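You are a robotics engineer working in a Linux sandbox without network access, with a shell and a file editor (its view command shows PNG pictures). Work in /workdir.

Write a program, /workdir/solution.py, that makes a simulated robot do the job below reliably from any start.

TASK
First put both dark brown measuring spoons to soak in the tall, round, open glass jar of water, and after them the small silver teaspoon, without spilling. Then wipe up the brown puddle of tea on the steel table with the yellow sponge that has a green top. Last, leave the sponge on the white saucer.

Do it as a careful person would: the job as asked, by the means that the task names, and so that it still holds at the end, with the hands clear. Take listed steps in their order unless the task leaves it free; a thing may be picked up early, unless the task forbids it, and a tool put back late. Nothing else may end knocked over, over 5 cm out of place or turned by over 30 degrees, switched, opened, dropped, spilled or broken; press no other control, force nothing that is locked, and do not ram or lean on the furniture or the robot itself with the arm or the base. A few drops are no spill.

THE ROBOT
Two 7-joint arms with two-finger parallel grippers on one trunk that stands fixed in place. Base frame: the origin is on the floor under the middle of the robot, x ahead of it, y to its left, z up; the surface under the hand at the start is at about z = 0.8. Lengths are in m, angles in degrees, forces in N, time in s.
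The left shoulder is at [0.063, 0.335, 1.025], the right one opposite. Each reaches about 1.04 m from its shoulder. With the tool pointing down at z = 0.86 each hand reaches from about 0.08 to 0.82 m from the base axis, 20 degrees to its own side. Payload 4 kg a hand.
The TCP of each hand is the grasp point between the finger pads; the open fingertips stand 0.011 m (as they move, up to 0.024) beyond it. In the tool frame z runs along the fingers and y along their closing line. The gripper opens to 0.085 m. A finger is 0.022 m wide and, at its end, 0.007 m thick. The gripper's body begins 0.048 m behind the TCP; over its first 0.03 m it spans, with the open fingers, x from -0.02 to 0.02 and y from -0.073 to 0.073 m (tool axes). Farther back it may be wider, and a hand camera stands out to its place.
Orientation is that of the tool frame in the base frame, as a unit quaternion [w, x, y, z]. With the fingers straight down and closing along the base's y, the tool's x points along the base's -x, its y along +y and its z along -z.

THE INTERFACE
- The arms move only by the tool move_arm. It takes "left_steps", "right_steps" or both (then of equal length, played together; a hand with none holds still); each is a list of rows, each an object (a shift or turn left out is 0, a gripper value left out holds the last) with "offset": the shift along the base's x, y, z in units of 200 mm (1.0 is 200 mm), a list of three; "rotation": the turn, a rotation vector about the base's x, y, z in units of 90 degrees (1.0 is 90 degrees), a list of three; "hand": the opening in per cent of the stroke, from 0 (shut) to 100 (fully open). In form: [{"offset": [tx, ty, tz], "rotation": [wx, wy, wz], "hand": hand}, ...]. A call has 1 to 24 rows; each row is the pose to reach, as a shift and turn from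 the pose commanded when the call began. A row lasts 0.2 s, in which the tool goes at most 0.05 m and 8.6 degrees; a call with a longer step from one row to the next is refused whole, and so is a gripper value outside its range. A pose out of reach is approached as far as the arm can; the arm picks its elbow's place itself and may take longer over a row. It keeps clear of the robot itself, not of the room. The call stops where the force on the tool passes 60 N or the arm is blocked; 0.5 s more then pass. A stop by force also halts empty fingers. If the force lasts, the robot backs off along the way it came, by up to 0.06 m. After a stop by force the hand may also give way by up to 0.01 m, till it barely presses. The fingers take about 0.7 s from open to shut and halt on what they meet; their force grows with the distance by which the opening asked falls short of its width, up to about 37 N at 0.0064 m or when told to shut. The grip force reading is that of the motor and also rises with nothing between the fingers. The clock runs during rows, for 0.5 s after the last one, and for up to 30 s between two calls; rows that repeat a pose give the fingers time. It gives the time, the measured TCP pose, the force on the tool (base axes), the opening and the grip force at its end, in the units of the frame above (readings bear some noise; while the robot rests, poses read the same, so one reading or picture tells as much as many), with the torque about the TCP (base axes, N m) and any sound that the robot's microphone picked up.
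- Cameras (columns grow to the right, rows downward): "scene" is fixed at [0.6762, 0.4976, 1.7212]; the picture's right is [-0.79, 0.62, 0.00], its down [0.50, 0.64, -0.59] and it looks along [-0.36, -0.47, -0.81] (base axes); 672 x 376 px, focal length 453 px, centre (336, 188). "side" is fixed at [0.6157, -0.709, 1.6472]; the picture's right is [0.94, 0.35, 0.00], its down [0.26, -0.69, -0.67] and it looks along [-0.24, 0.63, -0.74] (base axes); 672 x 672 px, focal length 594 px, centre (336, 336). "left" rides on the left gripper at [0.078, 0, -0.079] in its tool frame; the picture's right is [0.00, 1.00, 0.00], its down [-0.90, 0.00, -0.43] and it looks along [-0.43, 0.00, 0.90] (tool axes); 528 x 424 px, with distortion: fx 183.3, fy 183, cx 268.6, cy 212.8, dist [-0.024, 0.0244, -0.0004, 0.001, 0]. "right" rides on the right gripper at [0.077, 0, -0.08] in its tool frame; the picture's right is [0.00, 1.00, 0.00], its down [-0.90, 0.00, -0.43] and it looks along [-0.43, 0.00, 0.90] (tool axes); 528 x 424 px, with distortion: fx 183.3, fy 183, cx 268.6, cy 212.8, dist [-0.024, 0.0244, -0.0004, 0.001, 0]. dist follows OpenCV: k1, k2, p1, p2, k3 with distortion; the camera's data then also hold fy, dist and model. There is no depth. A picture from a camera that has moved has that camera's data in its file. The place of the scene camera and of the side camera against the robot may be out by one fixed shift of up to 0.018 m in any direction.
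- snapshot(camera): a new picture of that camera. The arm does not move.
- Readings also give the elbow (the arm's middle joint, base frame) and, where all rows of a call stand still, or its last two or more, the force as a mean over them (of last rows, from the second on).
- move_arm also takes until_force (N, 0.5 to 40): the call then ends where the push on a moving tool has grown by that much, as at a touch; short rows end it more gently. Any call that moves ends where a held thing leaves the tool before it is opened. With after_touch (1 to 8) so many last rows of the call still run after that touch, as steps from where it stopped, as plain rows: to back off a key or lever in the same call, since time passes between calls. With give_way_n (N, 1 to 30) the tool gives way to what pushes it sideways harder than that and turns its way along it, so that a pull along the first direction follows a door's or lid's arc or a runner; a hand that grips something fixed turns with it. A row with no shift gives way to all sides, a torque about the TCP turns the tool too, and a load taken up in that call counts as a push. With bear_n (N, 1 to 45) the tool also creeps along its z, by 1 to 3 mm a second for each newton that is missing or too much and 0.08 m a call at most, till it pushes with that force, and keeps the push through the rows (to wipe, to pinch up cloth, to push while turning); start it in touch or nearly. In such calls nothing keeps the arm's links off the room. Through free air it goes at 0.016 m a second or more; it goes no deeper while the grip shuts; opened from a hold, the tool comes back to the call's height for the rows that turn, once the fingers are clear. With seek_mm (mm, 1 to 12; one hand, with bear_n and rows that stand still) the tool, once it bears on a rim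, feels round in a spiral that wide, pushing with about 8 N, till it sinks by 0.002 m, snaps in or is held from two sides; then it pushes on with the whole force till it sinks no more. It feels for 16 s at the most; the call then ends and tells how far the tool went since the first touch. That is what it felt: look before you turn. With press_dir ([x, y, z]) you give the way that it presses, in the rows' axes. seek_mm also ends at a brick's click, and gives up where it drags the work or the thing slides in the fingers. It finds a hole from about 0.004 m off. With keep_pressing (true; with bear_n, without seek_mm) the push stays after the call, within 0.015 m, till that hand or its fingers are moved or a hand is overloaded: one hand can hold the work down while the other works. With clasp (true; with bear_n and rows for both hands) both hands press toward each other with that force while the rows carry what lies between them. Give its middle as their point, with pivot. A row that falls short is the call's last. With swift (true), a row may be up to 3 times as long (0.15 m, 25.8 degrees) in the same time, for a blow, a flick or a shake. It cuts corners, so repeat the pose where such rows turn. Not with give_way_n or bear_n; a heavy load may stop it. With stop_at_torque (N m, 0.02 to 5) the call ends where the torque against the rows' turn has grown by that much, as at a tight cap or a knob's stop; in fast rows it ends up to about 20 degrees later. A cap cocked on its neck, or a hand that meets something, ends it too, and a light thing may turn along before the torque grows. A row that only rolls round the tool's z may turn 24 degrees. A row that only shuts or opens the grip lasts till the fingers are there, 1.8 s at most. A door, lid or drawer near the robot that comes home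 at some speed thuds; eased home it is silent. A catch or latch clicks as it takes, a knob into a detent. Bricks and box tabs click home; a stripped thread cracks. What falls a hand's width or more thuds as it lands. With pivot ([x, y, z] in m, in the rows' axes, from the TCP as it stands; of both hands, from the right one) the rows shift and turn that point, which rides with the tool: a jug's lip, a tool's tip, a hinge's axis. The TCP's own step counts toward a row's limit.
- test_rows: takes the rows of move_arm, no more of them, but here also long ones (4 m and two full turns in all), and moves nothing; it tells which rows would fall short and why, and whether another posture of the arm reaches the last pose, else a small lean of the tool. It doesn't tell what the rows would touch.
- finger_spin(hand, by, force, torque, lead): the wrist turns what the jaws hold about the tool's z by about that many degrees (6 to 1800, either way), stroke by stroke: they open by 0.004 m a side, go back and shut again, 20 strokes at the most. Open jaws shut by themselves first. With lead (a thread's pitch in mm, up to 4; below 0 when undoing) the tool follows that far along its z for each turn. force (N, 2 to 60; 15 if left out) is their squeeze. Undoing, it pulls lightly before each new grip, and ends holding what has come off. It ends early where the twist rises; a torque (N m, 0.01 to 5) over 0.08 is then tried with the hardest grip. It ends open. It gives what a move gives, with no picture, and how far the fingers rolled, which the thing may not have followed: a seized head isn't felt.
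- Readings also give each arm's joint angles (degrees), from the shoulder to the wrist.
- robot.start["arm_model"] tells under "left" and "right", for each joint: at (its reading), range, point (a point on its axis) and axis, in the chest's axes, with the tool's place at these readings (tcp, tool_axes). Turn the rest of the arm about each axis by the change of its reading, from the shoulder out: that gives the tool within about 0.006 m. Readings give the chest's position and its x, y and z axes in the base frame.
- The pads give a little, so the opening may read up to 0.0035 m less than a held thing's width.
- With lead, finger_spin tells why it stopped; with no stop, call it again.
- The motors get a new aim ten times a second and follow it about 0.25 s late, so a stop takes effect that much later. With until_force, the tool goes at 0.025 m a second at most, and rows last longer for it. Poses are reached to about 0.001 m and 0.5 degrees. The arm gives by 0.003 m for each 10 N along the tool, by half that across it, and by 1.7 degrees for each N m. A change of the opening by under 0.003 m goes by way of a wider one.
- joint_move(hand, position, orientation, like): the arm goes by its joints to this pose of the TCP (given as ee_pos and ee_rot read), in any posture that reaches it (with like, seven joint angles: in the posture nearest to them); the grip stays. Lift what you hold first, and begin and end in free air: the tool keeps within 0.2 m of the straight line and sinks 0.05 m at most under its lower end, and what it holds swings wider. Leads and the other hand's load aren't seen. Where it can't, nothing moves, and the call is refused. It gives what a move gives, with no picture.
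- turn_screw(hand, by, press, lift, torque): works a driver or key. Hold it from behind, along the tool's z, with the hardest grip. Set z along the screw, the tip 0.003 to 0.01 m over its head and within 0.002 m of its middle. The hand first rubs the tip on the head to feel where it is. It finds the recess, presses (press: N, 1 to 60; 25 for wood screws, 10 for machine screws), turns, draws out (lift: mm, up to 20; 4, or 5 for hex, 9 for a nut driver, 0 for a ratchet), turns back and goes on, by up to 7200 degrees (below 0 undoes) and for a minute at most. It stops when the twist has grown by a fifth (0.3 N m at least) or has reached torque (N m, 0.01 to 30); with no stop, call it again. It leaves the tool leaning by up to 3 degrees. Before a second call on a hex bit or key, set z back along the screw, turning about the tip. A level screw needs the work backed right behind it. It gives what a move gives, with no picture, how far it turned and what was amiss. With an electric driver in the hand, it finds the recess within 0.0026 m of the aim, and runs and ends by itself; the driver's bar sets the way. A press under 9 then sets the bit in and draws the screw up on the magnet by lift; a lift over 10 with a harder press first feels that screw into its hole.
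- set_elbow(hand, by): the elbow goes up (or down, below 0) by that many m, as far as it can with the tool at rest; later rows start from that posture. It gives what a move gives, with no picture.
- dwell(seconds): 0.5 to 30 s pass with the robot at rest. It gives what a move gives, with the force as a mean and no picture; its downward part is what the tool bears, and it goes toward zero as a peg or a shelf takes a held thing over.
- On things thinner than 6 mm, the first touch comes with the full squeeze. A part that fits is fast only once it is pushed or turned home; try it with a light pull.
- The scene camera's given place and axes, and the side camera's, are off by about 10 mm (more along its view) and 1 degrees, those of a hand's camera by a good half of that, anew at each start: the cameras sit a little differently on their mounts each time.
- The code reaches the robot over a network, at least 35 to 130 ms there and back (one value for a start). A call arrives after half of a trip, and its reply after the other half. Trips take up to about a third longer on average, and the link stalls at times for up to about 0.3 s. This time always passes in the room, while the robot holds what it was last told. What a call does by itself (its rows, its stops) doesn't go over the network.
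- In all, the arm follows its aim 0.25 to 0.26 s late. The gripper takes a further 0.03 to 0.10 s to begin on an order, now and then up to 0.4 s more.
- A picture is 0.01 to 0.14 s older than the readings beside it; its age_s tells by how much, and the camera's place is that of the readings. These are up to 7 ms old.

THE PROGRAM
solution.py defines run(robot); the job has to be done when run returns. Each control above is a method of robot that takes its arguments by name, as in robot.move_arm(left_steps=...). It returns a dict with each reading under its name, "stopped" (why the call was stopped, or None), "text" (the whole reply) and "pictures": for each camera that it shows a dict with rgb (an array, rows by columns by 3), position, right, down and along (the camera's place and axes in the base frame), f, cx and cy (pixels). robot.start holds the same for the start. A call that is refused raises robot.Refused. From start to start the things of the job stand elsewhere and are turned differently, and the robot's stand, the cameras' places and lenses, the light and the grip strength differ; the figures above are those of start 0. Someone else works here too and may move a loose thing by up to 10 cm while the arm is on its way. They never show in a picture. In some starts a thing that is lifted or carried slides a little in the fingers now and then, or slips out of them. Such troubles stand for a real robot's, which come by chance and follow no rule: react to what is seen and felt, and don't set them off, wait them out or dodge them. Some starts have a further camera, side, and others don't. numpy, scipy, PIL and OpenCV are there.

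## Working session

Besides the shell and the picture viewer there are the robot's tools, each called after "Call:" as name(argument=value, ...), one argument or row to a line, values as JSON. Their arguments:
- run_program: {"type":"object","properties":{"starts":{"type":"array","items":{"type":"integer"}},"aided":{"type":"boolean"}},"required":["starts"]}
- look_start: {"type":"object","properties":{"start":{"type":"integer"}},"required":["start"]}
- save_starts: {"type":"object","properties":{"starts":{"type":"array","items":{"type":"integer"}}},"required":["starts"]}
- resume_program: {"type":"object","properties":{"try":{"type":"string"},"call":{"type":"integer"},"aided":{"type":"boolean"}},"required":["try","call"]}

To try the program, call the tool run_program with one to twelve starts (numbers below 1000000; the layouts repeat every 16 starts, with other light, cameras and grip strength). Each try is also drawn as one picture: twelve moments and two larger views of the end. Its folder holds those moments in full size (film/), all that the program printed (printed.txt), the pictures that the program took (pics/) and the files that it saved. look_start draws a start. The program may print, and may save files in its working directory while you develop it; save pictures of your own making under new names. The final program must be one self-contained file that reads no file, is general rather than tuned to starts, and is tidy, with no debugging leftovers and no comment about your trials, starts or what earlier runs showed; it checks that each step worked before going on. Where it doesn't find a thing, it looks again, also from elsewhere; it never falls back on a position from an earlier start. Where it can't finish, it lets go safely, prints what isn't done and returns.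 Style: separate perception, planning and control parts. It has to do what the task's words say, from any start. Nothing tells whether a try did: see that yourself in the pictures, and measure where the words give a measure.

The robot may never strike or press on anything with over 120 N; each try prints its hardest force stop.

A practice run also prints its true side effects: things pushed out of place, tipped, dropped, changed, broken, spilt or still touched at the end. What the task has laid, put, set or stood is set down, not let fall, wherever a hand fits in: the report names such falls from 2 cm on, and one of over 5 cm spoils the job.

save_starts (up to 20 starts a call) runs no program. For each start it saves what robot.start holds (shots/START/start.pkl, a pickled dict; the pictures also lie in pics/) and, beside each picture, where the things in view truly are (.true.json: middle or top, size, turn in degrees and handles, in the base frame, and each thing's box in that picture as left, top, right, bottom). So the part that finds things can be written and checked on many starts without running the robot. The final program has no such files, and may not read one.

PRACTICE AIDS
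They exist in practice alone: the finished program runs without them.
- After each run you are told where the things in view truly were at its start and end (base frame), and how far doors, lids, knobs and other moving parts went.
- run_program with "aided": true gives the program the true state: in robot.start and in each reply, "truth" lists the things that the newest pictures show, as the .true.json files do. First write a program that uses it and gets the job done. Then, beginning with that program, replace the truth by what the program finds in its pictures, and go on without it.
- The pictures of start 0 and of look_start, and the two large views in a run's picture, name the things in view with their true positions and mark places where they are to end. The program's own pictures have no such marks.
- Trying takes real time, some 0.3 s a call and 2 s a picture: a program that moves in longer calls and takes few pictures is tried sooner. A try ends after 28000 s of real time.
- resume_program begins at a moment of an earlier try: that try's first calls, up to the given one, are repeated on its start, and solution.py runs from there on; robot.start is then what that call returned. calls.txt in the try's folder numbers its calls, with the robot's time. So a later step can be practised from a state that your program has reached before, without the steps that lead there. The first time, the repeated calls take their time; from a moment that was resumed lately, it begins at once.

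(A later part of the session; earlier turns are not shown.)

```bash
cd /workdir && cat src/f_job.py src/x_spy.py src/x_grip.py; cat fake.py ed.py
```

```text
# ======================================================================================
# The job
# ======================================================================================

SPOONS_TO_SOAK = {MEASURING_SPOON: 2, TEASPOON: 1}
SPONGE_SQUEEZE, WIPING_FORCE = 0.047, 6.0

# Poses (x, y, z, yaw, pitch) from which the hand cameras see the table; the sets are used in turn.
SURVEYS = (
    {"right": ((0.45, -0.22, 1.12, -60, 0), (0.58, -0.10, 1.10, -180, -10), (0.40, -0.36, 1.10, -180, 0)),
     "left": ((0.45, 0.25, 1.12, 60, 0), (0.60, 0.22, 1.10, 180, -10), (0.36, 0.12, 1.10, 180, 0),
              (0.38, 0.42, 1.10, 180, 0))},
    {"right": ((0.55, -0.36, 1.11, -150, 0), (0.56, -0.02, 1.11, -220, 0), (0.34, -0.12, 1.10, -150, 0)),
     "left": ((0.56, 0.42, 1.11, 150, 0), (0.58, 0.08, 1.11, 220, 0), (0.44, 0.18, 1.10, 270, 0),
              (0.32, 0.28, 1.10, 150, 0))},
)


def needed(thing, trouble):
    if thing is None:
        raise Setback(trouble)
    return thing


class Job:
    """The left hand does the spoons and the right hand the sponge. Each step can be run again after a setback."""

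    def __init__(self, robot):
        self.robot = robot
        self.left, self.right = self.arms = Arm(robot, "left"), Arm(robot, "right")
        self.scene = Scene()
        self.soaking = dict.fromkeys(SPOONS_TO_SOAK, 0)
        self.surveys = itertools.cycle(SURVEYS)

    # ---- Getting about ----

    def space(self, arm, *handled):
        return Space(self.scene, arm.side, (self.right if arm is self.left else self.left).line, handled)

    def cruise(self, arm):
        return LOW_CRUISE if arm is self.right and arm.load else HIGH_CRUISE

    def travel(self, arm, goal, *handled, opening=None):
        way = self.space(arm, *handled).route(arm.aim, goal, arm.body, self.cruise(arm))
        arm.move(needed(way, f"the {arm.side} hand has no free way"), opening=opening)

    def park(self, arm):
        outward = -MIRROR[arm.side]
        goal = np.array([0.36, 0.4 * outward, 1.12, outward * np.clip(outward * arm.aim[3], 60, 270), 0, 0])
        if not arm.is_at(goal, 0.08, 15):
            self.travel(arm, goal)

    def go_to_look(self, arm, targets, spots, liked_yaw=None, opening=None):
        way = way_to_look(self.space(arm), arm.aim, arm.body, self.cruise(arm), targets, spots, liked_yaw,
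                          lowest=-0.33 if arm.load else -0.55)
        arm.move(needed(way, f"the {arm.side} hand has no place to look from"), opening=opening)

    def look(self, arm, targets, spots, **options):
        """A view of the targets from the first good spot, less what a held thing hides."""
        self.go_to_look(arm, targets, spots, **options)
        return arm.view().down_to(-0.13) if arm.load else arm.view()

    def look_down_on(self, arm, middle, radius, heights=(0.24, 0.3), **options):
        outward = bearing(middle - shoulder(arm.side)[:2])
        return self.look(arm, ring(middle, radius, TABLE_Z), spots_over(middle, heights, outward), **options)

    # ---- Finding the things ----

    def sweep(self):
        """Views of the whole table, for each arm."""
        views = {arm: [] for arm in self.arms}
        survey = next(self.surveys)
        for arm in (self.right, self.left):
            for pose in np.pad(survey[arm.side], ((0, 0), (0, 1))):
                if way := self.space(arm).route(arm.aim, pose, hand_points(FULL_OPENING), HIGH_CRUISE):
                    arm.move(way, opening=FULL_OPENING)
                    views[arm].append(arm.view())
            self.park(arm)
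        return views

    def get_bearings(self):
        """The first look at the table, which also calibrates the hand cameras."""
        first = {arm: View(self.robot.start["pictures"][arm.side], arm.pose, arm.mount) for arm in self.arms}
        calibrations = {arm: Calibration([first[arm], *views]) for arm, views in self.sweep().items()}

        def all_views():
            return [view.with_mount(camera.mount) for camera in calibrations.values() for view in camera.views]

        landmarks = find_landmarks(all_views())
        for arm, camera in calibrations.items():
            camera.refine(landmarks)
            arm.mount = camera.mount
        self.find_things(all_views())

    def find_things(self, views):
        scene = self.scene
        for name, find in (("jar", find_jar), ("saucer", find_saucer), ("sponge", find_sponge)):
            if (found := find(views, TABLE_GRID)) is not None:
                setattr(scene, name, found)
        scene.spoons = []
        for kind, count in SPOONS_TO_SOAK.items():
            if count > self.soaking[kind]:
                scene.spoons += find_spoons(views, kind, TABLE_GRID, count - self.soaking[kind], scene)
        if scene.puddle is None:
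            scene.puddle = find_puddle(views, scene.sponge)
        scene.note_open_ground()

    def look_into_jar(self):
        """Two views from over the jar, which tell where it is and how the measuring spoons stand in it."""
        scene, jar = self.scene, needed(self.scene.jar, "the jar is not found")
        outward = bearing(jar - shoulder("left")[:2])
        views = [self.look(self.left, np.vstack([ring(jar, JAR_RADIUS, TABLE_Z), [[*jar, JAR_RIM_Z]]]),
                           spots_over(jar + aside * heading(outward + 90), (0.37, 0.41), outward), liked_yaw=180)
                 for aside in (0.04, -0.04)]
        scene.jar = needed(find_jar(views, grid_round(jar, 0.17)), "the jar is not where it was")
        scene.standing = find_standing(views, scene.jar, MEASURING_SPOON, SPOONS_TO_SOAK[MEASURING_SPOON])
        return views

    # ---- The spoons ----

    def soak(self, kind, count):
        """Sees to it that count spoons of this kind soak in the jar."""
        if len(self.scene.lying(kind)) < SPOONS_TO_SOAK[kind] - self.soaking[kind]:
            self.soaking[kind] = max(self.soaking[kind], self.count_in_jar(kind, self.look_into_jar()))
        if self.soaking[kind] >= count:
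            return
        needed(self.scene.jar, "the jar is not found")
        self.dip_spoon(self.pick_spoon(kind))
        self.park(self.right)
        views = self.look_into_jar()
        if self.count_in_jar(kind, views) < count and self.lies_beside_jar(kind, views):
            raise Setback(f"the {kind.name} did not stay in the jar")
        self.soaking[kind] = count

    def count_in_jar(self, kind, views):
        return len(self.scene.standing if kind.dark else find_standing(views, self.scene.jar, kind, 1))

    def lies_beside_jar(self, kind, views):
        known = self.scene.lying(kind)
        seen = find_spoons(views, kind, grid_round(self.scene.jar, 0.24), len(known) + 1, self.scene)
        return any(all(distance(spoon.middle, other.middle) > 0.02 for other in known) for spoon in seen)

    def pick_spoon(self, kind):
        arm, scene = self.left, self.scene
        spoon = needed(best_of((spoon.middle[1], spoon) for spoon in scene.lying(kind)), f"no {kind.name} is found")
        for _ in range(3):
            view = self.look(arm, [spoon.point(0), spoon.point(kind.length)], spots_over(spoon.middle, (0.24, 0.3), spoon.angle),
                             liked_yaw=(spoon.angle + 180) % 360)
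            seen = find_spoons([view], kind, grid_round(spoon.middle, 0.22), len(scene.lying(kind)), scene)
            spoon = needed(best_of((-distance(other.middle, spoon.middle), other) for other in seen),
                           f"the {kind.name} is not where it was")
            scene.update_spoons(seen)
            grasp = needed(spoon_grasp(self.space(arm, spoon), spoon), f"the hand can't get at the {kind.name}")
            if self.straddle(spoon, grasp):
                return self.pinch(spoon, grasp)
            arm.rise(0.05)
        raise Setback(f"the fingers don't get round the {kind.name}")

    def straddle(self, spoon, grasp):
        """Brings the fingertips down to the table; True if the spoon's handle lies between them."""
        arm = self.left
        self.travel(arm, grasp.above(0.04), spoon, opening=grasp.opening)
        arm.trim(grasp.above(0.04))
        if arm.touch(grasp.above(0.005), 0.005):
            return False
        arm.touch(grasp.above(-0.005), 0.001)
        return (arm.pose[2] < grasp.pose[2] + 0.002
                and still_there(arm.view().down_to(0.28), SPOON_OUTLINES[spoon.kind], spoon.place, 0.004))

    def pinch(self, spoon, grasp):
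        arm, kind = self.left, spoon.kind
        arm.move(shifted(arm.aim, dz=0.0012), step=0.002)
        arm.set_opening(0)
        if abs(arm.opening - kind.width(kind.grip_at)) > 0.004:
            arm.set_opening(grasp.opening)
            raise Setback(f"the fingers missed the {kind.name}")
        hold = Hold.taken(spoon, grasp.pose)
        arm.load = Load(hold.points(), grasp)
        self.scene.spoons.remove(spoon)
        arm.rise(0.05)
        return hold

    def jar_has_moved(self):
        jar, view = self.scene.jar, self.right.view()
        if still_there(view, WATER_OUTLINE, np.append(jar, 0), 0.004):
            return False
        self.scene.jar = needed(find_jar([view], grid_round(jar, 0.17), least=0.25), "the jar is not where it was")
        return distance(jar, self.scene.jar) > 0.005

    def dip_spoon(self, hold):
        """Lowers the spoon into the jar, bowl first and as far as the hand fits, and lets go there.

        The right camera watches the jar, which the left one can't see meanwhile.
        """
        arm, yaw, blocked = self.left, None, []
        for _ in range(8):
            dip = needed(plan_dip(self.space(arm, self.scene.jar), hold, yaw, blocked), "the spoon has no way into the jar")
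            yaw = dip.release[3]
            self.travel(arm, dip.over)
            arm.trim(dip.over)
            self.go_to_look(self.right, ring(self.scene.jar, 0.08, WATER_Z), spots_beside_jar(self.scene.jar, yaw))
            jar_moved = self.jar_has_moved()
            planned, hold = hold, needed(find_hold(arm.view(), hold), "the spoon is not seen in the fingers")
            arm.load.points = hold.points()
            if jar_moved or np.linalg.norm(hold.bowl - planned.bowl) > 0.003:
                continue
            arm.touch(dip.release, 0.005)
            short = arm.pose[2] - dip.release[2]
            if short > 0.01 and dip.bowl_z + short > WATER_Z - 0.015:
                blocked.append(dip.spot)
            elif not self.jar_has_moved():
                arm.let_go(release_opening(hold))
                arm.rise(0.08)
                return
            arm.move(dip.over, step=0.015)
        raise Setback("the spoon does not go down into the jar")

    # ---- The sponge ----

    def pick_sponge(self):
        arm, scene = self.right, self.scene
        self.park(self.left)
        sponge = needed(scene.sponge, "the sponge is not found")
        for _ in range(3):
            view = self.look_down_on(arm, sponge.middle, 0.055, opening=FULL_OPENING)
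            sponge = scene.sponge = needed(find_sponge([view], grid_round(sponge.middle, 0.19)), "the sponge is not where it was")
            on_saucer = scene.saucer is not None and distance(sponge.middle, scene.saucer) < SAUCER_RADIUS + 0.02
            handled = (sponge, scene.saucer) if on_saucer else (sponge,)
            grasp = needed(sponge_grasp(self.space(arm, *handled), sponge, on_saucer), "the hand can't get at the sponge")
            self.travel(arm, grasp.above(0.045), *handled)
            if (still_there(arm.view().down_to(0.4), SPONGE_OUTLINES[sponge.bottom_z], sponge.place, 0.004)
                    and not arm.touch(grasp.pose, 0.005)):
                arm.set_opening(SPONGE_SQUEEZE)
                arm.load, scene.sponge = Load(sponge_points(), grasp), None
                arm.rise(0.04)
                return self.check_sponge_held()
            arm.move(grasp.above(0.06), step=0.015)
        raise Setback("the fingers don't get round the sponge")

    def check_sponge_held(self):
        if not sponge_in_fingers(self.right.view()):
            raise Setback("the sponge does not sit well in the fingers")

    def wipe_up(self):
        arm = self.right
        tea = puddle = needed(self.scene.puddle, "the puddle is not found")
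        if not arm.load:
            self.pick_sponge()
        for _ in range(4):
            strokes = needed(wiping_strokes(self.space(arm), tea, arm.aim[3], arm.load.grasp.pose[4]),
                             "there is no room to wipe")
            self.travel(arm, shifted(strokes[0], dz=0.035))
            if not arm.touch(shifted(strokes[0], dz=-0.006), 0.003):
                raise Setback("the sponge did not meet the table")
            arm.move(shifted(strokes[1:], dz=arm.aim[2] - strokes[0, 2]), step=0.01, bear_n=WIPING_FORCE)
            arm.rise(0.05)
            self.check_sponge_held()
            middle = puddle.mean(0)
            views = [self.look_down_on(arm, middle + aside, 0.05) for aside in ([0.02, 0.02], [-0.02, -0.02])]
            tea = find_tea_left(views, puddle)
            if not len(tea):
                return
        raise Setback("tea is still left on the table")

    def leave_sponge_on_saucer(self):
        arm, scene = self.right, self.scene
        needed(scene.saucer, "the saucer is not found")
        if not arm.load:
            self.pick_sponge()
        for _ in range(3):
            view = self.look_down_on(arm, scene.saucer, SAUCER_RADIUS)
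            scene.saucer = needed(find_saucer([view], grid_round(scene.saucer, 0.2)), "the saucer is not where it was")
            grasp = needed(saucer_grasp(self.space(arm, scene.saucer), arm.aim[3], arm.load.grasp.pose[4]),
                           "the hand can't get over the saucer")
            self.travel(arm, grasp.above(0.045), scene.saucer)
            if still_there(arm.view().down_to(-0.13), SAUCER_OUTLINE, np.append(scene.saucer, 0), 0.006):
                self.set_down(arm, grasp)
                return self.check_sponge_on_saucer()
        raise Setback("the saucer is not under the sponge")

    def check_sponge_on_saucer(self):
        scene = self.scene
        views, grid = [self.look_down_on(self.right, scene.saucer, SAUCER_RADIUS)], grid_round(scene.saucer, 0.2)
        scene.sponge = needed(find_sponge(views, grid), "the sponge is not seen on the saucer")
        scene.saucer = needed(find_saucer(views, grid), "the saucer is not where it was")
        if distance(scene.sponge.middle, scene.saucer) > 0.022:
            raise Setback("the sponge is off the saucer's middle")

    # ---- Setting down, and starting over ----

    def set_down(self, arm, grasp):
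        """Lowers what the hand holds till it rests, and only then opens."""
        arm.touch(grasp.above(-0.015), 0.003, force=2.0)
        arm.move(shifted(arm.aim, dz=0.0012), step=0.002)
        arm.let_go(grasp.opening)
        arm.rise(0.06)

    def clear_hands(self):
        """Puts back what a hand holds, and takes both hands away from the table."""
        for arm in (self.right, self.left):
            with contextlib.suppress(Setback):
                if arm.aim[2] < HANDLES_TOP_Z + 0.1:
                    arm.rise(0.04)
                if arm.load:
                    self.travel(arm, arm.load.grasp.above(0.05))
                    self.set_down(arm, arm.load.grasp)
            with contextlib.suppress(Setback):
                self.park(arm)

    def persist(self, step, tries=5):
        """Runs a step; after a setback it looks the table over and runs it again. True once it has worked."""
        for attempt in range(tries):
            try:
                if attempt:
                    self.clear_hands()
                    self.find_things([view for views in self.sweep().values() for view in views])
                step()
                return True
            except Setback as setback:
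                print(f"Setback: {setback}.")
        return False


def run(robot):
    job = Job(robot)
    steps = [("find the things", job.get_bearings),
             ("put a measuring spoon to soak", lambda: job.soak(MEASURING_SPOON, 1)),
             ("put the other measuring spoon to soak", lambda: job.soak(MEASURING_SPOON, 2)),
             ("put the teaspoon to soak", lambda: job.soak(TEASPOON, 1)),
             ("wipe up the tea", job.wipe_up),
             ("leave the sponge on the saucer", job.leave_sponge_on_saucer)]
    while steps and job.persist(steps[0][1]):
        steps.pop(0)
    job.clear_hands()
    print("Not done: " + "; ".join(name for name, _ in steps) + "." if steps else "The job is done.")


import pickle,time,traceback,sys
LOG=[];OUT=open('dbg.txt','w')
np.set_printoptions(precision=4,suppress=True,linewidth=250)
def D(*a): print(*a,file=OUT,flush=True)
def chain():
    f=sys._getframe(2); n=[]
    while f:
        if isinstance(f.f_locals.get('self'),Job) and not f.f_code.co_name.startswith('<'): n.append(f.f_code.co_name)
        f=f.f_back
    return [x for x in n if x not in('look','go_to_look','look_down_on','travel','persist')] or ['-']
class Spy:
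    def __init__(s,robot):
        s.r=robot; s.start=robot.start; s.Refused=robot.Refused; s.last=robot.start
        for c,p in s.start['pictures'].items(): s.keep(c,'start',p,s.start)
    def keep(s,c,tag,pic,r):
        T=r.get('truth'); T=T['things'] if isinstance(T,dict) else T
        LOG.append(dict(cam=c,tag=tag,pic=pic,truth=T,read={a:v for a,v in s.last.items() if a not in('pictures','text','truth')},
            mount={a.side:a.mount for a in JOB[0].arms} if JOB else None,scene=plain(JOB[0].scene) if JOB else None))
        if T and tag not in('start','sweep'): D('    truth',[(t['name'][:5],t['centre'],t.get('yaw'),t.get('tilt')) for t in T if any(n in t['name'] for n in('spoon','jar','sponge','saucer'))])
    def __getattr__(s,n):
        def f(**k):
            r=getattr(s.r,n)(**k); tag=chain()[0]
            if n=='snapshot':
                D(f"  pic {len(LOG)} {k['camera']} {tag}"); s.keep(k['camera'],tag,r['pictures'][k['camera']],r)
            else:
                s.last=r; h='left' if 'left_steps' in k or k.get('hand')=='left' else 'right'
                D(f"  {r['time']:6.1f} {tag[:14]:14} {h[0]} {len(k.get(h+'_steps',[])):2} {''.join(x[0].upper() for x in k if 'steps' not in x):1} p{r[h+'_ee_pos']} q{[round(x) for x in r[h+'_joint angles']]} F{r[h+'_force']} w{r[h+'_opening']} g{r[h+'_grasp_force']} {(r['stopped'] or '')[:80]} {r.get('sound','')}")
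            return r
        return f
def plain(x):
    if isinstance(x,SpoonKind): return x.name+('' if x.bowl_depth>0 else ' down')
    if isinstance(x,Hold): return dict(kind=plain(x.kind),axes=x.axes,origin=x.origin)
    if hasattr(x,'__dataclass_fields__'): return {k:plain(getattr(x,k)) for k in x.__dataclass_fields__}
    if isinstance(x,(list,tuple)): return [plain(v) for v in x]
    return x
def brief(x):
    if isinstance(x,Spoon): return f'{plain(x.kind)}{x.place}'
    if isinstance(x,Hold): return f'hold bowl{x.bowl} end{x.end} ang {x.angle:.1f}'
    if isinstance(x,(list,tuple)): return '['+', '.join(brief(v) for v in x)+']'
    if isinstance(x,np.ndarray) and x.size>40: return f'{x.shape} mean {x.mean(0)}'
    if isinstance(x,Outline): return 'outline'
    if isinstance(x,float): return f'{x:.3f}'
    return ' '.join(str(x).split())
def traced(name):
    g=globals()[name]
    def f(*a,**k):
        t=time.process_time(); r=g(*a,**k); D(f'    {name} {brief(r)} ({time.process_time()-t:.1f}s)')
        if name=='find_hold' and LOG: LOG[-1]['hold']=plain(a[1])
        return r
    globals()[name]=f
for _n in [n for n in list(globals()) if n.startswith('find_')]+'locate still_there sponge_in_fingers plan_dip spoon_grasp sponge_grasp saucer_grasp wiping_strokes'.split(): traced(_n)
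JOB=[]
_init=Job.__init__
def _j(s,robot): _init(s,robot); JOB[:]=[s]
Job.__init__=_j
_si=Setback.__init__
def _s(s,*a): _si(s,*a); D('SETBACK',*a)
Setback.__init__=_s
_run=run
def run(robot):
    LOG.clear(); JOB.clear(); spy=Spy(robot)
    try: _run(spy)
    except Exception: D(traceback.format_exc()); print('EXC',traceback.format_exc()[-400:])
    print('t',spy.last['time'])
    pickle.dump(LOG,open('log.pkl','wb'))

OUT=open('dbg.txt','w'); np.set_printoptions(precision=4,suppress=True,linewidth=250)
def D(*a): print(*a,file=OUT,flush=True)
def run(robot):
    job=Job(robot); L=job.left
    def things():
        T=robot.snapshot(camera='left')['truth']; T=T['things'] if isinstance(T,dict) else T
        return [t for t in T if t['name']=='measuring spoon']
    T=robot.start['truth']; T=T['things'] if isinstance(T,dict) else T
    t=max((t for t in T if t['name']=='measuring spoon'),key=lambda t:t['centre'][1])
    job.park(job.right)
    L.move(np.array([t['centre'][0]-0.05,t['centre'][1],1.0,180,0,0]))
    res=[]
    for at in (0.013,0.026,0.04,0.07)*3:
        kind=replace(MEASURING_SPOON,grip_at=at)
        t=min(things(),key=lambda x:distance(x['centre'],t['centre']))
        sp=Spoon(kind,np.array(t['centre'][:2])-0.001*heading(t['yaw']),t['yaw'])
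        op=max(kind.width(at-0.011),0.009)+0.017
        g=Grasp(pose_placing([0,0,fingertip_z(op)],sp.point(at),180+wrap(t['yaw'])),op)
        try:
            L.move(g.above(0.03),opening=op); L.trim(g.above(0.03)); L.touch(g.above(0.005),0.005); L.touch(g.above(-0.005),0.001)
            L.move(shifted(L.aim,dz=0.0012),step=0.002); L.set_opening(0); z=L.pose[2]; w=L.opening; L.load=Load(np.zeros((1,3)),g)
            L.rise(0.05); L.move([shifted(L.aim,dx=0.03),L.aim],step=0.005)
            h=min(things(),key=lambda x:distance(x['centre'],t['centre'])); p=L.pose
            D(at,'t',L.reply['time'],'z',z,'w',w,L.opening,'mid in tool',(h['centre']-p[:3])@tool_axes(p),'tilt',h['tilt'])
            L.move(g.above(0.01),step=0.01); L.touch(g.above(0.002),0.002); L.let_go(op); L.rise(0.06); res.append('+')
        except Setback as e:
            D(at,'t',L.reply['time'],'z',z,'w',w,'LOST',e); L.load=None; res.append('-'); L.follow(shifted(L.aim,dz=0.02),opening=0.04)
    print(''.join(res))
"""kinematic stand-in for the robot with stubbed perception, to catch plain errors before a real run"""
import sys,pickle,json,numpy as np,time,copy,types,traceback
from scipy.spatial.transform import Rotation as Rot
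def module():
    M=types.ModuleType('M'); sys.modules['M']=M
    exec(compile(''.join(open('src/'+f).read() for f in 'a_head.py b_kin.py c_see.py d_plan.py e_ctl.py f_job.py'.split()),'solution.py','exec'),M.__dict__); return M
M=module(); np.set_printoptions(precision=3,suppress=True,linewidth=200)
PUD={0:(.589,-.127),1:(.588,-.126),2:(.639,-.126),3:(.64,-.177),4:(.688,-.074),5:(.639,-.177),6:(.589,-.127),7:(.69,-.178),8:(.639,-.127),9:(.639,-.077),10:(.639,-.126),11:(.636,-.175)}
def layout(n):
    T={}
    for c in('scene','side','left','right'):
        for t in json.load(open(f'shots/{n}/pics/000_{c}.true.json'))['things']: T[(t['name'],tuple(t['centre']))]=t
    sc=M.Scene()
    for t in T.values():
        c=np.array(t['centre'][:2])
        if t['name']=='measuring spoon': sc.spoons.append(M.Spoon(M.MEASURING_SPOON,c,t['yaw']))
        if t['name']=='teaspoon': sc.spoons.append(M.Spoon(M.TEASPOON,c,t['yaw']))
        if 'jar' in t['name']: sc.jar=c
        if t['name']=='saucer': sc.saucer=c
        if t['name']=='sponge':
            k=np.array(t['corners'])[:,:2]; e=max([k[1]-k[0],k[2]-k[1]],key=np.linalg.norm); sc.sponge=M.Sponge(c,float(M.bearing(e)),0.8)
    g=M.grid_round(np.array(PUD.get(n,(.64,-.127))),0.04); sc.puddle=g[M.distance(g,g.mean((0,1)))<0.038]
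    return sc
class Fake:
    class Refused(Exception): pass
    def __init__(s,n,verbose):
        s.start=pickle.load(open(f'shots/{n}/start.pkl','rb')); s.s=dict(s.start); s.s['stopped']=None; s.v=verbose; s.sc=layout(n); s.worst=99
    def snapshot(s,camera): return dict(pictures={camera:s.start['pictures'][camera]})
    def move_arm(s,left_steps=None,right_steps=None,**k):
        h='left' if left_steps else 'right'; rows=left_steps or right_steps; assert len(rows)<=24
        q=s.s[h+'_ee_rot']; R0=Rot.from_quat([*q[1:],q[0]]); p0=np.array(s.s[h+'_ee_pos']); pp,Rp=p0,R0; s.s=dict(s.s); s.s['stopped']=None
        for r in rows:
            p=p0+0.2*np.array(r.get('offset',[0,0,0])); R=Rot.from_rotvec(np.array(r.get('rotation',[0,0,0]))*np.pi/2)*R0
            assert np.linalg.norm(p-pp)<=0.05 and np.degrees((R*Rp.inv()).magnitude())<=8.6,(np.linalg.norm(p-pp),np.degrees((R*Rp.inv()).magnitude())); pp,Rp=p,R
            if 'hand' in r: s.s[h+'_opening']=r['hand']*0.00085 or s.s[h+'_opening']-0.017
            if 'until_force' in k and p[2]<(0.8225 if h=='left' else 0.8275): s.s['stopped']='as much as was asked'; break
        q=R.as_quat(); s.s[h+'_ee_pos']=np.round(p,4).tolist(); s.s[h+'_ee_rot']=[q[3],*q[:3]]
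        yaw,roll,pitch=(R*Rot.from_euler('y',180,degrees=True)).as_euler('ZXY',degrees=True); po=np.array([*p,yaw,-pitch,roll])
        j=s.s[h+'_joint angles']=M.joint_angles(h,po)[0].tolist(); s.s[h+'_elbow']=(M.shoulder(h)+M.turn(2,M.MIRROR[h]*j[0])@M.turn(1,j[1])@[0,0,M.UPPER_ARM]).tolist(); s.s['time']+=0.2*len(rows)+0.5
        if s.v: print(f"{s.s['time']:6.1f}",h[0],len(rows),po,np.round(j),sys._getframe(4).f_code.co_name)
        return s.s
def one(n,verbose=False):
    f=Fake(n,verbose); sc=f.sc; out=[]; st={'n':0}
    class Cal:
        def __init__(s,v): s.views=v; s.mount=v[0].mount
        def refine(s,l): pass
    M.Calibration=Cal; M.find_landmarks=lambda v:[]
    M.find_jar=lambda *a,**k:sc.jar; M.find_saucer=lambda *a:sc.saucer; M.find_puddle=lambda *a:sc.puddle
    def fs(v,g):
        if sys._getframe(1).f_code.co_name=='check_sponge_on_saucer': return M.Sponge(sc.saucer,0,0.81)
        return sc.sponge
    M.find_sponge=fs
    M.find_spoons=lambda v,kind,g,count,scene:[copy.copy(x) for x in (scene.lying(kind) if len(v)<3 else sc.lying(kind))][:count]
    M.still_there=lambda *a:True; M.sponge_in_fingers=lambda v:True; M.find_hold=lambda v,h:h; M.find_tea_left=lambda *a:[]
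    def stand(v,jar,kind,most):
        st['n']+=kind.dark
        return [np.array([[-0.025,0.01,0.824],[0.052,-0.02,0.973]]),np.array([[0.01,0.024,0.824],[0.01,-0.055,0.973]])][:min(most,st['n'])]
    M.find_standing=stand
    pd=M.plan_dip
    def plan(*a):
        t=time.process_time(); d=pd(*a); out.append(f'dip {d and d.release} bz {d and round(d.bowl_z,3)} {time.process_time()-t:.1f}s'); return d
    wr=M.winding_route
    def wind(*a):
        t=time.process_time(); d=wr(*a); out.append(f"wind {a[0]} {d and np.array(d).round(2).tolist()} {time.process_time()-t:.1f}s"); return d
    M.winding_route=wind; M.plan_dip=plan; M.print=lambda *a:out.append(' '.join(map(str,a))); t=time.process_time()
    try: M.run(f)
    except Exception: out.append(traceback.format_exc())
    M.plan_dip=pd; M.winding_route=wr
    return f"== {n} t {f.s['time']:.0f} cpu {time.process_time()-t:.0f}\n  "+'\n  '.join(out)
if __name__=='__main__':
    a=[int(x) for x in sys.argv[1:]]
    if len(a)==1: print(one(a[0],True))
    else:
        from multiprocessing import Pool
        for o in Pool(2).map(one,a or range(16)): print(o)
def sub(f,a,b):
    f='/workdir/src/'+f; s=open(f).read(); assert s.count(a)==1,(f,a,s.count(a)); open(f,'w').write(s.replace(a,b))
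def between(f,a,b,new):
    f='/workdir/src/'+f; s=open(f).read(); assert s.count(a)==1,(f,a,s.count(a)); i=s.index(a); j=s.index(b,i+1) if b else len(s); open(f,'w').write(s[:i]+new+s[j:])
```

```bash
cd /workdir && ls runs | tail -20; for s in 7 1 0 3; do echo == $s; cat runs/010_start$s/dbg.txt; done
```

```text
007_start2
007_start3
007_start4
007_start5
007_start6
007_start7
007_start8
007_start9
008_start0
008_start1
008_start14
008_start7
009_start0
009_start1
009_start4
009_start7
010_start0
010_start1
010_start3
010_start7
== 7
0.013 t 24.4 z 0.8241 w 0.0204 0.0204 mid in tool [0.0831 0.0008 0.021 ] tilt 6
0.026 t 46.5 z 0.8243 w 0.0197 0.0197 mid in tool [0.0695 0.0005 0.021 ] tilt 6
0.04 t 64.3 z 0.8243 w 0.0191 LOST the left arm did not arrive: what it held slipped out
0.07 t 79.3 z 0.8249 w 0.0093 0.0093 mid in tool [0.026  0.0005 0.0213] tilt 6
0.013 t 100.4 z 0.8241 w 0.0202 0.0202 mid in tool [0.0825 0.0005 0.0205] tilt 6
0.026 t 121.5 z 0.8244 w 0.0202 0.0202 mid in tool [ 0.0707 -0.0005  0.0215] tilt 6
0.04 t 142.9 z 0.8243 w 0.0187 0.0187 mid in tool [0.0551 0.0001 0.0206] tilt 6
0.07 t 164.0 z 0.8249 w 0.0092 0.0092 mid in tool [0.0261 0.     0.0213] tilt 6
0.013 t 184.4 z 0.8243 w 0.0205 0.0205 mid in tool [ 0.0841 -0.0005  0.0217] tilt 6
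0.026 t 206.7 z 0.8243 w 0.02 0.02 mid in tool [0.0701 0.0002 0.0213] tilt 6
0.04 t 227.7 z 0.8242 w 0.0191 0.0191 mid in tool [ 0.0563 -0.0001  0.0208] tilt 6
0.07 t 248.7 z 0.8251 w 0.0091 0.0091 mid in tool [ 0.0266 -0.0002  0.0213] tilt 6
== 1
0.013 t 25.7 z 0.8242 w 0.0204 0.0204 mid in tool [0.0813 0.0001 0.0213] tilt 6
0.026 t 46.4 z 0.824 w 0.0201 0.0201 mid in tool [0.0697 0.0006 0.0206] tilt 6
0.04 t 68.5 z 0.824 w 0.019 0.019 mid in tool [0.0558 0.0008 0.0208] tilt 6
0.07 t 89.4 z 0.825 w 0.0091 0.0091 mid in tool [ 0.026  -0.0001  0.022 ] tilt 6
0.013 t 111.6 z 0.8241 w 0.0205 0.0205 mid in tool [0.0832 0.     0.0217] tilt 6
0.026 t 133.9 z 0.8251 w 0.02 0.02 mid in tool [0.0694 0.0008 0.0218] tilt 6
0.04 t 154.8 z 0.8243 w 0.0192 0.0192 mid in tool [ 0.0565 -0.0002  0.0211] tilt 6
0.07 t 175.8 z 0.825 w 0.0092 0.0092 mid in tool [ 0.0264 -0.0001  0.0219] tilt 6
0.013 t 197.1 z 0.8242 w 0.0204 0.0204 mid in tool [0.0831 0.0001 0.021 ] tilt 6
0.026 t 218.6 z 0.8243 w 0.0197 0.0197 mid in tool [0.0697 0.0003 0.0212] tilt 6
0.04 t 239.4 z 0.8242 w 0.0188 0.0188 mid in tool [ 0.0551 -0.0006  0.0207] tilt 6
0.07 t 260.4 z 0.8249 w 0.0092 0.0092 mid in tool [ 0.0265 -0.0006  0.0216] tilt 6
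== 0
0.013 t 25.1 z 0.8243 w 0.0206 0.0206 mid in tool [ 0.0827 -0.0008  0.0204] tilt 6
0.026 t 46.7 z 0.824 w 0.0198 0.0198 mid in tool [0.0703 0.     0.0213] tilt 6
0.04 t 67.5 z 0.8242 w 0.0191 0.0191 mid in tool [ 0.0569 -0.0002  0.0204] tilt 6
0.07 t 89.1 z 0.8249 w 0.0091 0.0091 mid in tool [0.0262 0.0002 0.022 ] tilt 6
0.013 t 110.7 z 0.8241 w 0.0203 0.0203 mid in tool [ 0.081  -0.0013  0.0216] tilt 6
0.026 t 132.3 z 0.8241 w 0.0199 0.0199 mid in tool [0.0701 0.0009 0.021 ] tilt 6
0.04 t 153.8 z 0.8241 w 0.0194 0.0194 mid in tool [ 0.057  -0.0006  0.0204] tilt 6
0.07 t 174.2 z 0.8249 w 0.0093 0.0093 mid in tool [0.0253 0.0005 0.0237] tilt 4
0.013 t 195.5 z 0.824 w 0.0202 0.0202 mid in tool [0.0834 0.0006 0.0207] tilt 6
0.026 t 217.6 z 0.8241 w 0.0202 0.0202 mid in tool [0.0696 0.0007 0.0211] tilt 6
0.04 t 239.6 z 0.8251 w 0.0194 0.0194 mid in tool [ 0.0562 -0.0008  0.0225] tilt 6
0.07 t 261.7 z 0.8252 w 0.0092 0.0092 mid in tool [ 0.0255 -0.0001  0.0223] tilt 6
== 3
0.013 t 23.4 z 0.8241 w 0.0204 0.0204 mid in tool [ 0.0826 -0.0004  0.0209] tilt 6
0.026 t 43.3 z 0.824 w 0.0199 0.0199 mid in tool [ 0.0706 -0.0006  0.0208] tilt 6
0.04 t 63.3 z 0.8243 w 0.019 0.019 mid in tool [ 0.0561 -0.0011  0.021 ] tilt 6
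0.07 t 84.8 z 0.8248 w 0.0095 0.0095 mid in tool [0.0269 0.0006 0.0213] tilt 6
0.013 t 105.0 z 0.8241 w 0.0202 0.0202 mid in tool [ 0.0828 -0.0006  0.021 ] tilt 6
0.026 t 126.7 z 0.8242 w 0.0198 0.0198 mid in tool [ 0.0694 -0.0002  0.0212] tilt 6
0.04 t 146.7 z 0.8242 w 0.0191 0.0191 mid in tool [ 0.056  -0.      0.0213] tilt 6
0.07 t 168.4 z 0.8248 w 0.0089 0.0089 mid in tool [0.027  0.     0.0214] tilt 6
0.013 t 188.3 z 0.8243 w 0.0204 0.0204 mid in tool [0.0829 0.0004 0.0212] tilt 6
0.026 t 208.1 z 0.8242 w 0.0199 0.0199 mid in tool [ 0.0694 -0.0006  0.0213] tilt 6
0.04 t 229.8 z 0.8241 w 0.0193 0.0193 mid in tool [0.0557 0.0009 0.0209] tilt 6
0.07 t 250.5 z 0.8249 w 0.009 0.009 mid in tool [ 0.026  -0.0005  0.022 ] tilt 6
```

```bash
cd /workdir && grep -v truth runs/009_start7/dbg.txt | cut -c1-200 | sed -n 18,75p
```

```text
    locate [[0.791, [0.8047 0.201 2.1862]]] (1.7s)
    find_jar [0.8047 0.201 ] (1.7s)
    locate [[0.969, [ 0.5216 -0.4348 -0.0752]]] (1.8s)
    find_saucer [ 0.5216 -0.4348] (1.8s)
    locate [[0.806, [ 0.4323 -0.1526 47.3911]]] (1.9s)
    locate [[0.638, [ 0.4282 -0.1507 47.1122]]] (2.2s)
    find_sponge Sponge(middle=array([ 0.4323, -0.1526]), angle=np.float64(47.39109613792075), bottom_z=0.8) (4.1s)
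    locate [[0.876, [ 0.472 0.1488 -0.4423]], [0.835, [ 0.4689 0.0777 -0.6605]]] (3.4s)
    find_spoons [measuring spoon[ 0.472   0.1488 -0.4423], measuring spoon[ 0.4689  0.0777 -0.6605]] (3.4s)
    locate [[0.581, [ 0.4584 0.3173 134.8806]]] (3.0s)
    find_spoons [teaspoon[  0.4584   0.3173 134.8806]] (3.1s)
    find_puddle (715, 2) mean [ 0.69   -0.1771] (0.9s)
    52.8 pick_spoon     l 10   p[0.4053, 0.187, 0.96] q[49, 16, 34, 108, -10, 60, 19] F[0.2, 0.6, -0.6] w0.0851 g0.0  
  pic 11 left pick_spoon
    locate [[0.888, [0.4721 0.1486 0.0668]]] (0.4s)
    locate [[0.785, [ 0.4774 0.1485 -0.0702]]] (0.4s)
    find_spoons [measuring spoon[0.4721 0.1486 0.0668]] (0.8s)
    spoon_grasp Grasp(pose=array([ 0.3901, 0.1485, 0.8225, 180.0668, 0. , 0. ]), opening=np.float64(0.036293478260869566)) (0.0s)
    55.8 straddle       l  7   p[0.3905, 0.1486, 0.8621] q[55, 27, 36, 116, -22, 44, -5] F[0.1, -0.8, 0.2] w0.0365 g0.1  
    58.3 straddle       l  9 U p[0.3899, 0.1488, 0.8276] q[52, 30, 32, 118, -26, 38, -2] F[0.3, 0.4, -0.4] w0.0365 g0.1  
    60.6 straddle       l 13 U p[0.3901, 0.1484, 0.8228] q[52, 31, 32, 118, -27, 38, -2] F[0.0, -0.5, 0.4] w0.0365 g0.0 stopped in row 9 (left hand): the force on the tool changed by as much as was as
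  pic 12 left straddle
    still_there True (0.2s)
    62.2 pinch          l  3   p[0.3899, 0.1484, 0.824] q[52, 31, 32, 118, -27, 38, -2] F[0.7, -0.5, 1.0] w0.0365 g0.2  
    63.4 pinch          l  1   p[0.3899, 0.1483, 0.8242] q[52, 31, 32, 118, -27, 38, -2] F[0.6, -0.8, 0.5] w0.0203 g38.0  
    65.2 pinch          l  6   p[0.3898, 0.1489, 0.8742] q[56, 25, 36, 115, -20, 46, -8] F[0.1, -0.5, -0.5] w0.0 g16.5  
SETBACK the left arm did not arrive: what it held slipped out
    66.2 clear_hands    l  5   p[0.3891, 0.1495, 0.8741] q[56, 25, 36, 115, -20, 46, -8] F[0.1, -0.3, 0.7] w0.0 g30.4 stopped in row 2 (left hand): the held thing left the tool; the commanded pose i 
SETBACK the left arm did not arrive: stopped in row 2 (left hand): the held thing left the tool; the commanded pose is now the measured one
    69.2 park           l 12   p[0.3598, 0.3999, 1.1201] q[42, -4, 52, 95, 3, 87, 10] F[-0.1, 0.2, 0.5] w0.0 g30.5  
    71.3 sweep          r  7   p[0.5496, -0.3601, 1.1099] q[14, 26, 32, 64, -14, 93, 44] F[0.6, 0.1, 0.0] w0.0853 g0.1  
  pic 13 right sweep
    74.5 sweep          r 12   p[0.559, -0.019, 1.1103] q[44, 44, 42, 32, -30, 109, -61] F[-0.2, 0.3, 0.2] w0.0853 g0.1  
  pic 14 right sweep
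    77.6 sweep          r 12   p[0.3393, -0.121, 1.0993] q[65, 4, 31, 92, -2, 83, -4] F[0.2, -0.5, -0.5] w0.0853 g0.1  
  pic 15 right sweep
    80.4 park           r 10   p[0.3586, -0.3998, 1.1209] q[48, -5, 58, 95, 4, 87, 39] F[-0.4, -0.2, 0.2] w0.0853 g0.0  
    82.8 sweep          l  8   p[0.5612, 0.4196, 1.1102] q[14, 32, 49, 60, -24, 98, 57] F[0.0, 0.3, -1.3] w0.0852 g0.1  
  pic 16 left sweep
    86.0 sweep          l 12   p[0.5801, 0.0801, 1.1096] q[43, 45, 60, 38, -40, 110, -48] F[0.1, 0.7, -0.1] w0.0852 g0.0  
  pic 17 left sweep
    88.6 sweep          l  9   p[0.4401, 0.1794, 1.0991] q[73, 29, 86, 83, -29, 94, -80] F[-0.2, 0.1, 0.4] w0.0852 g0.1  
  pic 18 left sweep
    93.2 sweep          l 19   p[0.3202, 0.2798, 1.1001] q[98, -24, 58, 104, 20, 89, -12] F[1.2, -0.1, -0.3] w0.0852 g0.2  
  pic 19 left sweep
    95.2 park           l  6   p[0.3603, 0.4002, 1.1198] q[96, -34, 66, 95, 31, 99, 1] F[-0.4, -0.2, 0.0] w0.0852 g0.0  
    locate [[0.789, [0.805 0.2003 0.7248]]] (1.6s)
    find_jar [0.805 0.2003] (1.6s)
    locate [[0.857, [ 0.5201 -0.4357 1.1297]]] (1.9s)
    find_saucer [ 0.5201 -0.4357] (1.9s)
    locate [[0.859, [ 0.4334 -0.1536 46.9303]]] (2.0s)
    locate [[0.578, [ 0.4346 -0.153 46.8523]]] (1.7s)
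    find_sponge Sponge(middle=array([ 0.4334, -0.1536]), angle=np.float64(46.93029601295038), bottom_z=0.8) (3.7s)
    locate [[0.826, [ 0.4582 0.1341 353.9164]], [0.750, [ 0.469 0.0789 -1.0601]]] (3.3s)
    locate [] (2.8s)
    find_spoons [measuring spoon[  0.4582   0.1341 353.9164], measuring spoon[ 0.469   0.0789 -1.0601]] (6.0s)
    locate [[0.680, [ 0.4593 0.3157 136.4875]]] (2.5s)
    find_spoons [teaspoon[  0.4593   0.3157 136.4875]] (2.6s)
```

```bash
cd /workdir && grep -E "pinch|SETBACK|dip_spoon|spoon_grasp|find_spoons|plan_dip" runs/009_start7/dbg.txt | cut -c1-190; echo; cat runs/009_start7/printed.txt | tail -20; ls runs/009_start7
```

```text
    find_spoons [measuring spoon[ 0.472   0.1488 -0.4423], measuring spoon[ 0.4689  0.0777 -0.6605]] (3.4s)
    find_spoons [teaspoon[  0.4584   0.3173 134.8806]] (3.1s)
    find_spoons [measuring spoon[0.4721 0.1486 0.0668]] (0.8s)
    spoon_grasp Grasp(pose=array([ 0.3901, 0.1485, 0.8225, 180.0668, 0. , 0. ]), opening=np.float64(0.036293478260869566)) (0.0s)
    62.2 pinch          l  3   p[0.3899, 0.1484, 0.824] q[52, 31, 32, 118, -27, 38, -2] F[0.7, -0.5, 1.0] w0.0365 g0.2  
    63.4 pinch          l  1   p[0.3899, 0.1483, 0.8242] q[52, 31, 32, 118, -27, 38, -2] F[0.6, -0.8, 0.5] w0.0203 g38.0  
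    65.2 pinch          l  6   p[0.3898, 0.1489, 0.8742] q[56, 25, 36, 115, -20, 46, -8] F[0.1, -0.5, -0.5] w0.0 g16.5  
SETBACK the left arm did not arrive: what it held slipped out
SETBACK the left arm did not arrive: stopped in row 2 (left hand): the held thing left the tool; the commanded pose is now the measured one
    find_spoons [measuring spoon[  0.4582   0.1341 353.9164], measuring spoon[ 0.469   0.0789 -1.0601]] (6.0s)
    find_spoons [teaspoon[  0.4593   0.3157 136.4875]] (2.6s)
    find_spoons [measuring spoon[  0.4585   0.1343 353.846 ], measuring spoon[ 0.4691  0.0784 -0.6215]] (0.6s)
    spoon_grasp Grasp(pose=array([ 0.3769, 0.1431, 0.8225, 173.846 , 0. , 0. ]), opening=np.float64(0.036293478260869566)) (0.0s)
   123.6 pinch          l  3   p[0.3778, 0.1427, 0.8238] q[168, -42, 122, 121, 51, 47, -72] F[-0.7, -0.4, 0.2] w0.0362 g0.0  
   124.6 pinch          l  1   p[0.3778, 0.1426, 0.8239] q[168, -42, 122, 121, 51, 47, -72] F[-0.1, -0.2, 1.0] w0.0202 g38.0  
   126.4 pinch          l  6   p[0.3777, 0.1434, 0.8738] q[163, -37, 114, 117, 43, 54, -66] F[-0.3, -0.3, 0.1] w0.0202 g38.3  
    plan_dip Dip(release=array([ 0.8098, 0.1898, 0.9804, 320. , 75.8774, 0. ]), spot=array([-0.0224, 0.0122]), bowl_z=np.float64(0.8273908641866666)) (0.5s)
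   130.8 dip_spoon      l 18   p[0.4735, 0.1539, 1.0794] q[161, -29, 114, 79, 26, 88, -79] F[0.8, 0.7, -1.2] w0.0 g28.7 stopped in row 16 (left hand): the held thing left the tool; the comma
SETBACK the left arm did not arrive: what it held slipped out
    find_spoons [measuring spoon[ 0.4656  0.162  -1.1748], measuring spoon[ 0.4695  0.0782 -0.4658]] (7.1s)
    find_spoons [teaspoon[  0.4597   0.3172 135.0035]] (2.8s)
    find_spoons [measuring spoon[ 0.4664  0.1612 -0.6062]] (0.9s)
    spoon_grasp Grasp(pose=array([ 0.3845, 0.162 , 0.8225, 179.3938, 0. , 0. ]), opening=np.float64(0.036293478260869566)) (0.0s)
   192.4 pinch          l  3   p[0.3845, 0.1612, 0.8238] q[169, -37, 130, 121, 43, 42, -67] F[-0.5, 0.6, -0.3] w0.0365 g0.0  
   193.6 pinch          l  1   p[0.3845, 0.1612, 0.8239] q[169, -37, 130, 121, 43, 42, -67] F[-0.4, 0.4, 1.1] w0.0205 g37.8  
   195.8 pinch          l  6   p[0.385, 0.1614, 0.8748] q[164, -32, 122, 117, 36, 50, -61] F[0.1, 0.6, 0.7] w0.0002 g27.9 stopped in row 6 (left hand): the held thing left the tool; the comm
SETBACK the left arm did not arrive: what it held slipped out
SETBACK the left arm did not arrive: the arm fell short
    find_spoons [measuring spoon[ 0.4646  0.1631 -0.0566], measuring spoon[ 0.4698  0.0784 -0.6634]] (4.9s)
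    find_spoons [teaspoon[  0.4575   0.318  133.8677]] (2.4s)
    find_spoons [measuring spoon[0.4652 0.1624 0.5477]] (1.0s)
    spoon_grasp Grasp(pose=array([ 0.3832, 0.1616, 0.8225, 180.5477, 0. , 0. ]), opening=np.float64(0.036293478260869566)) (0.0s)
   272.8 pinch          l  3   p[0.3843, 0.1616, 0.8245] q[169, -37, 131, 121, 42, 42, -67] F[0.7, 0.0, -0.2] w0.0364 g0.1  
   274.0 pinch          l  1   p[0.3843, 0.1616, 0.8245] q[169, -37, 131, 121, 42, 42, -67] F[0.5, 0.5, 0.0] w0.0205 g37.4  
   275.8 pinch          l  6   p[0.3842, 0.1623, 0.8748] q[163, -32, 123, 118, 35, 49, -61] F[0.0, 1.0, -0.2] w0.0 g27.2  
SETBACK the left arm did not arrive: what it held slipped out
SETBACK the left arm did not arrive: stopped in row 2 (left hand): the held thing left the tool; the commanded pose is now the measured one

Setback: the left arm did not arrive: what it held slipped out.
Setback: the left arm did not arrive: what it held slipped out.
Setback: the left arm did not arrive: what it held slipped out.
Setback: the left arm did not arrive: the arm fell short.
Setback: the left arm did not arrive: what it held slipped out.
Not done: put a measuring spoon to soak; put the other measuring spoon to soak; put the teaspoon to soak; wipe up the tea; leave the sponge on the saucer.
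t 279.7
calls.txt
dbg.txt
film
film.png
log.pkl
pics
printed.txt
solution.py
```

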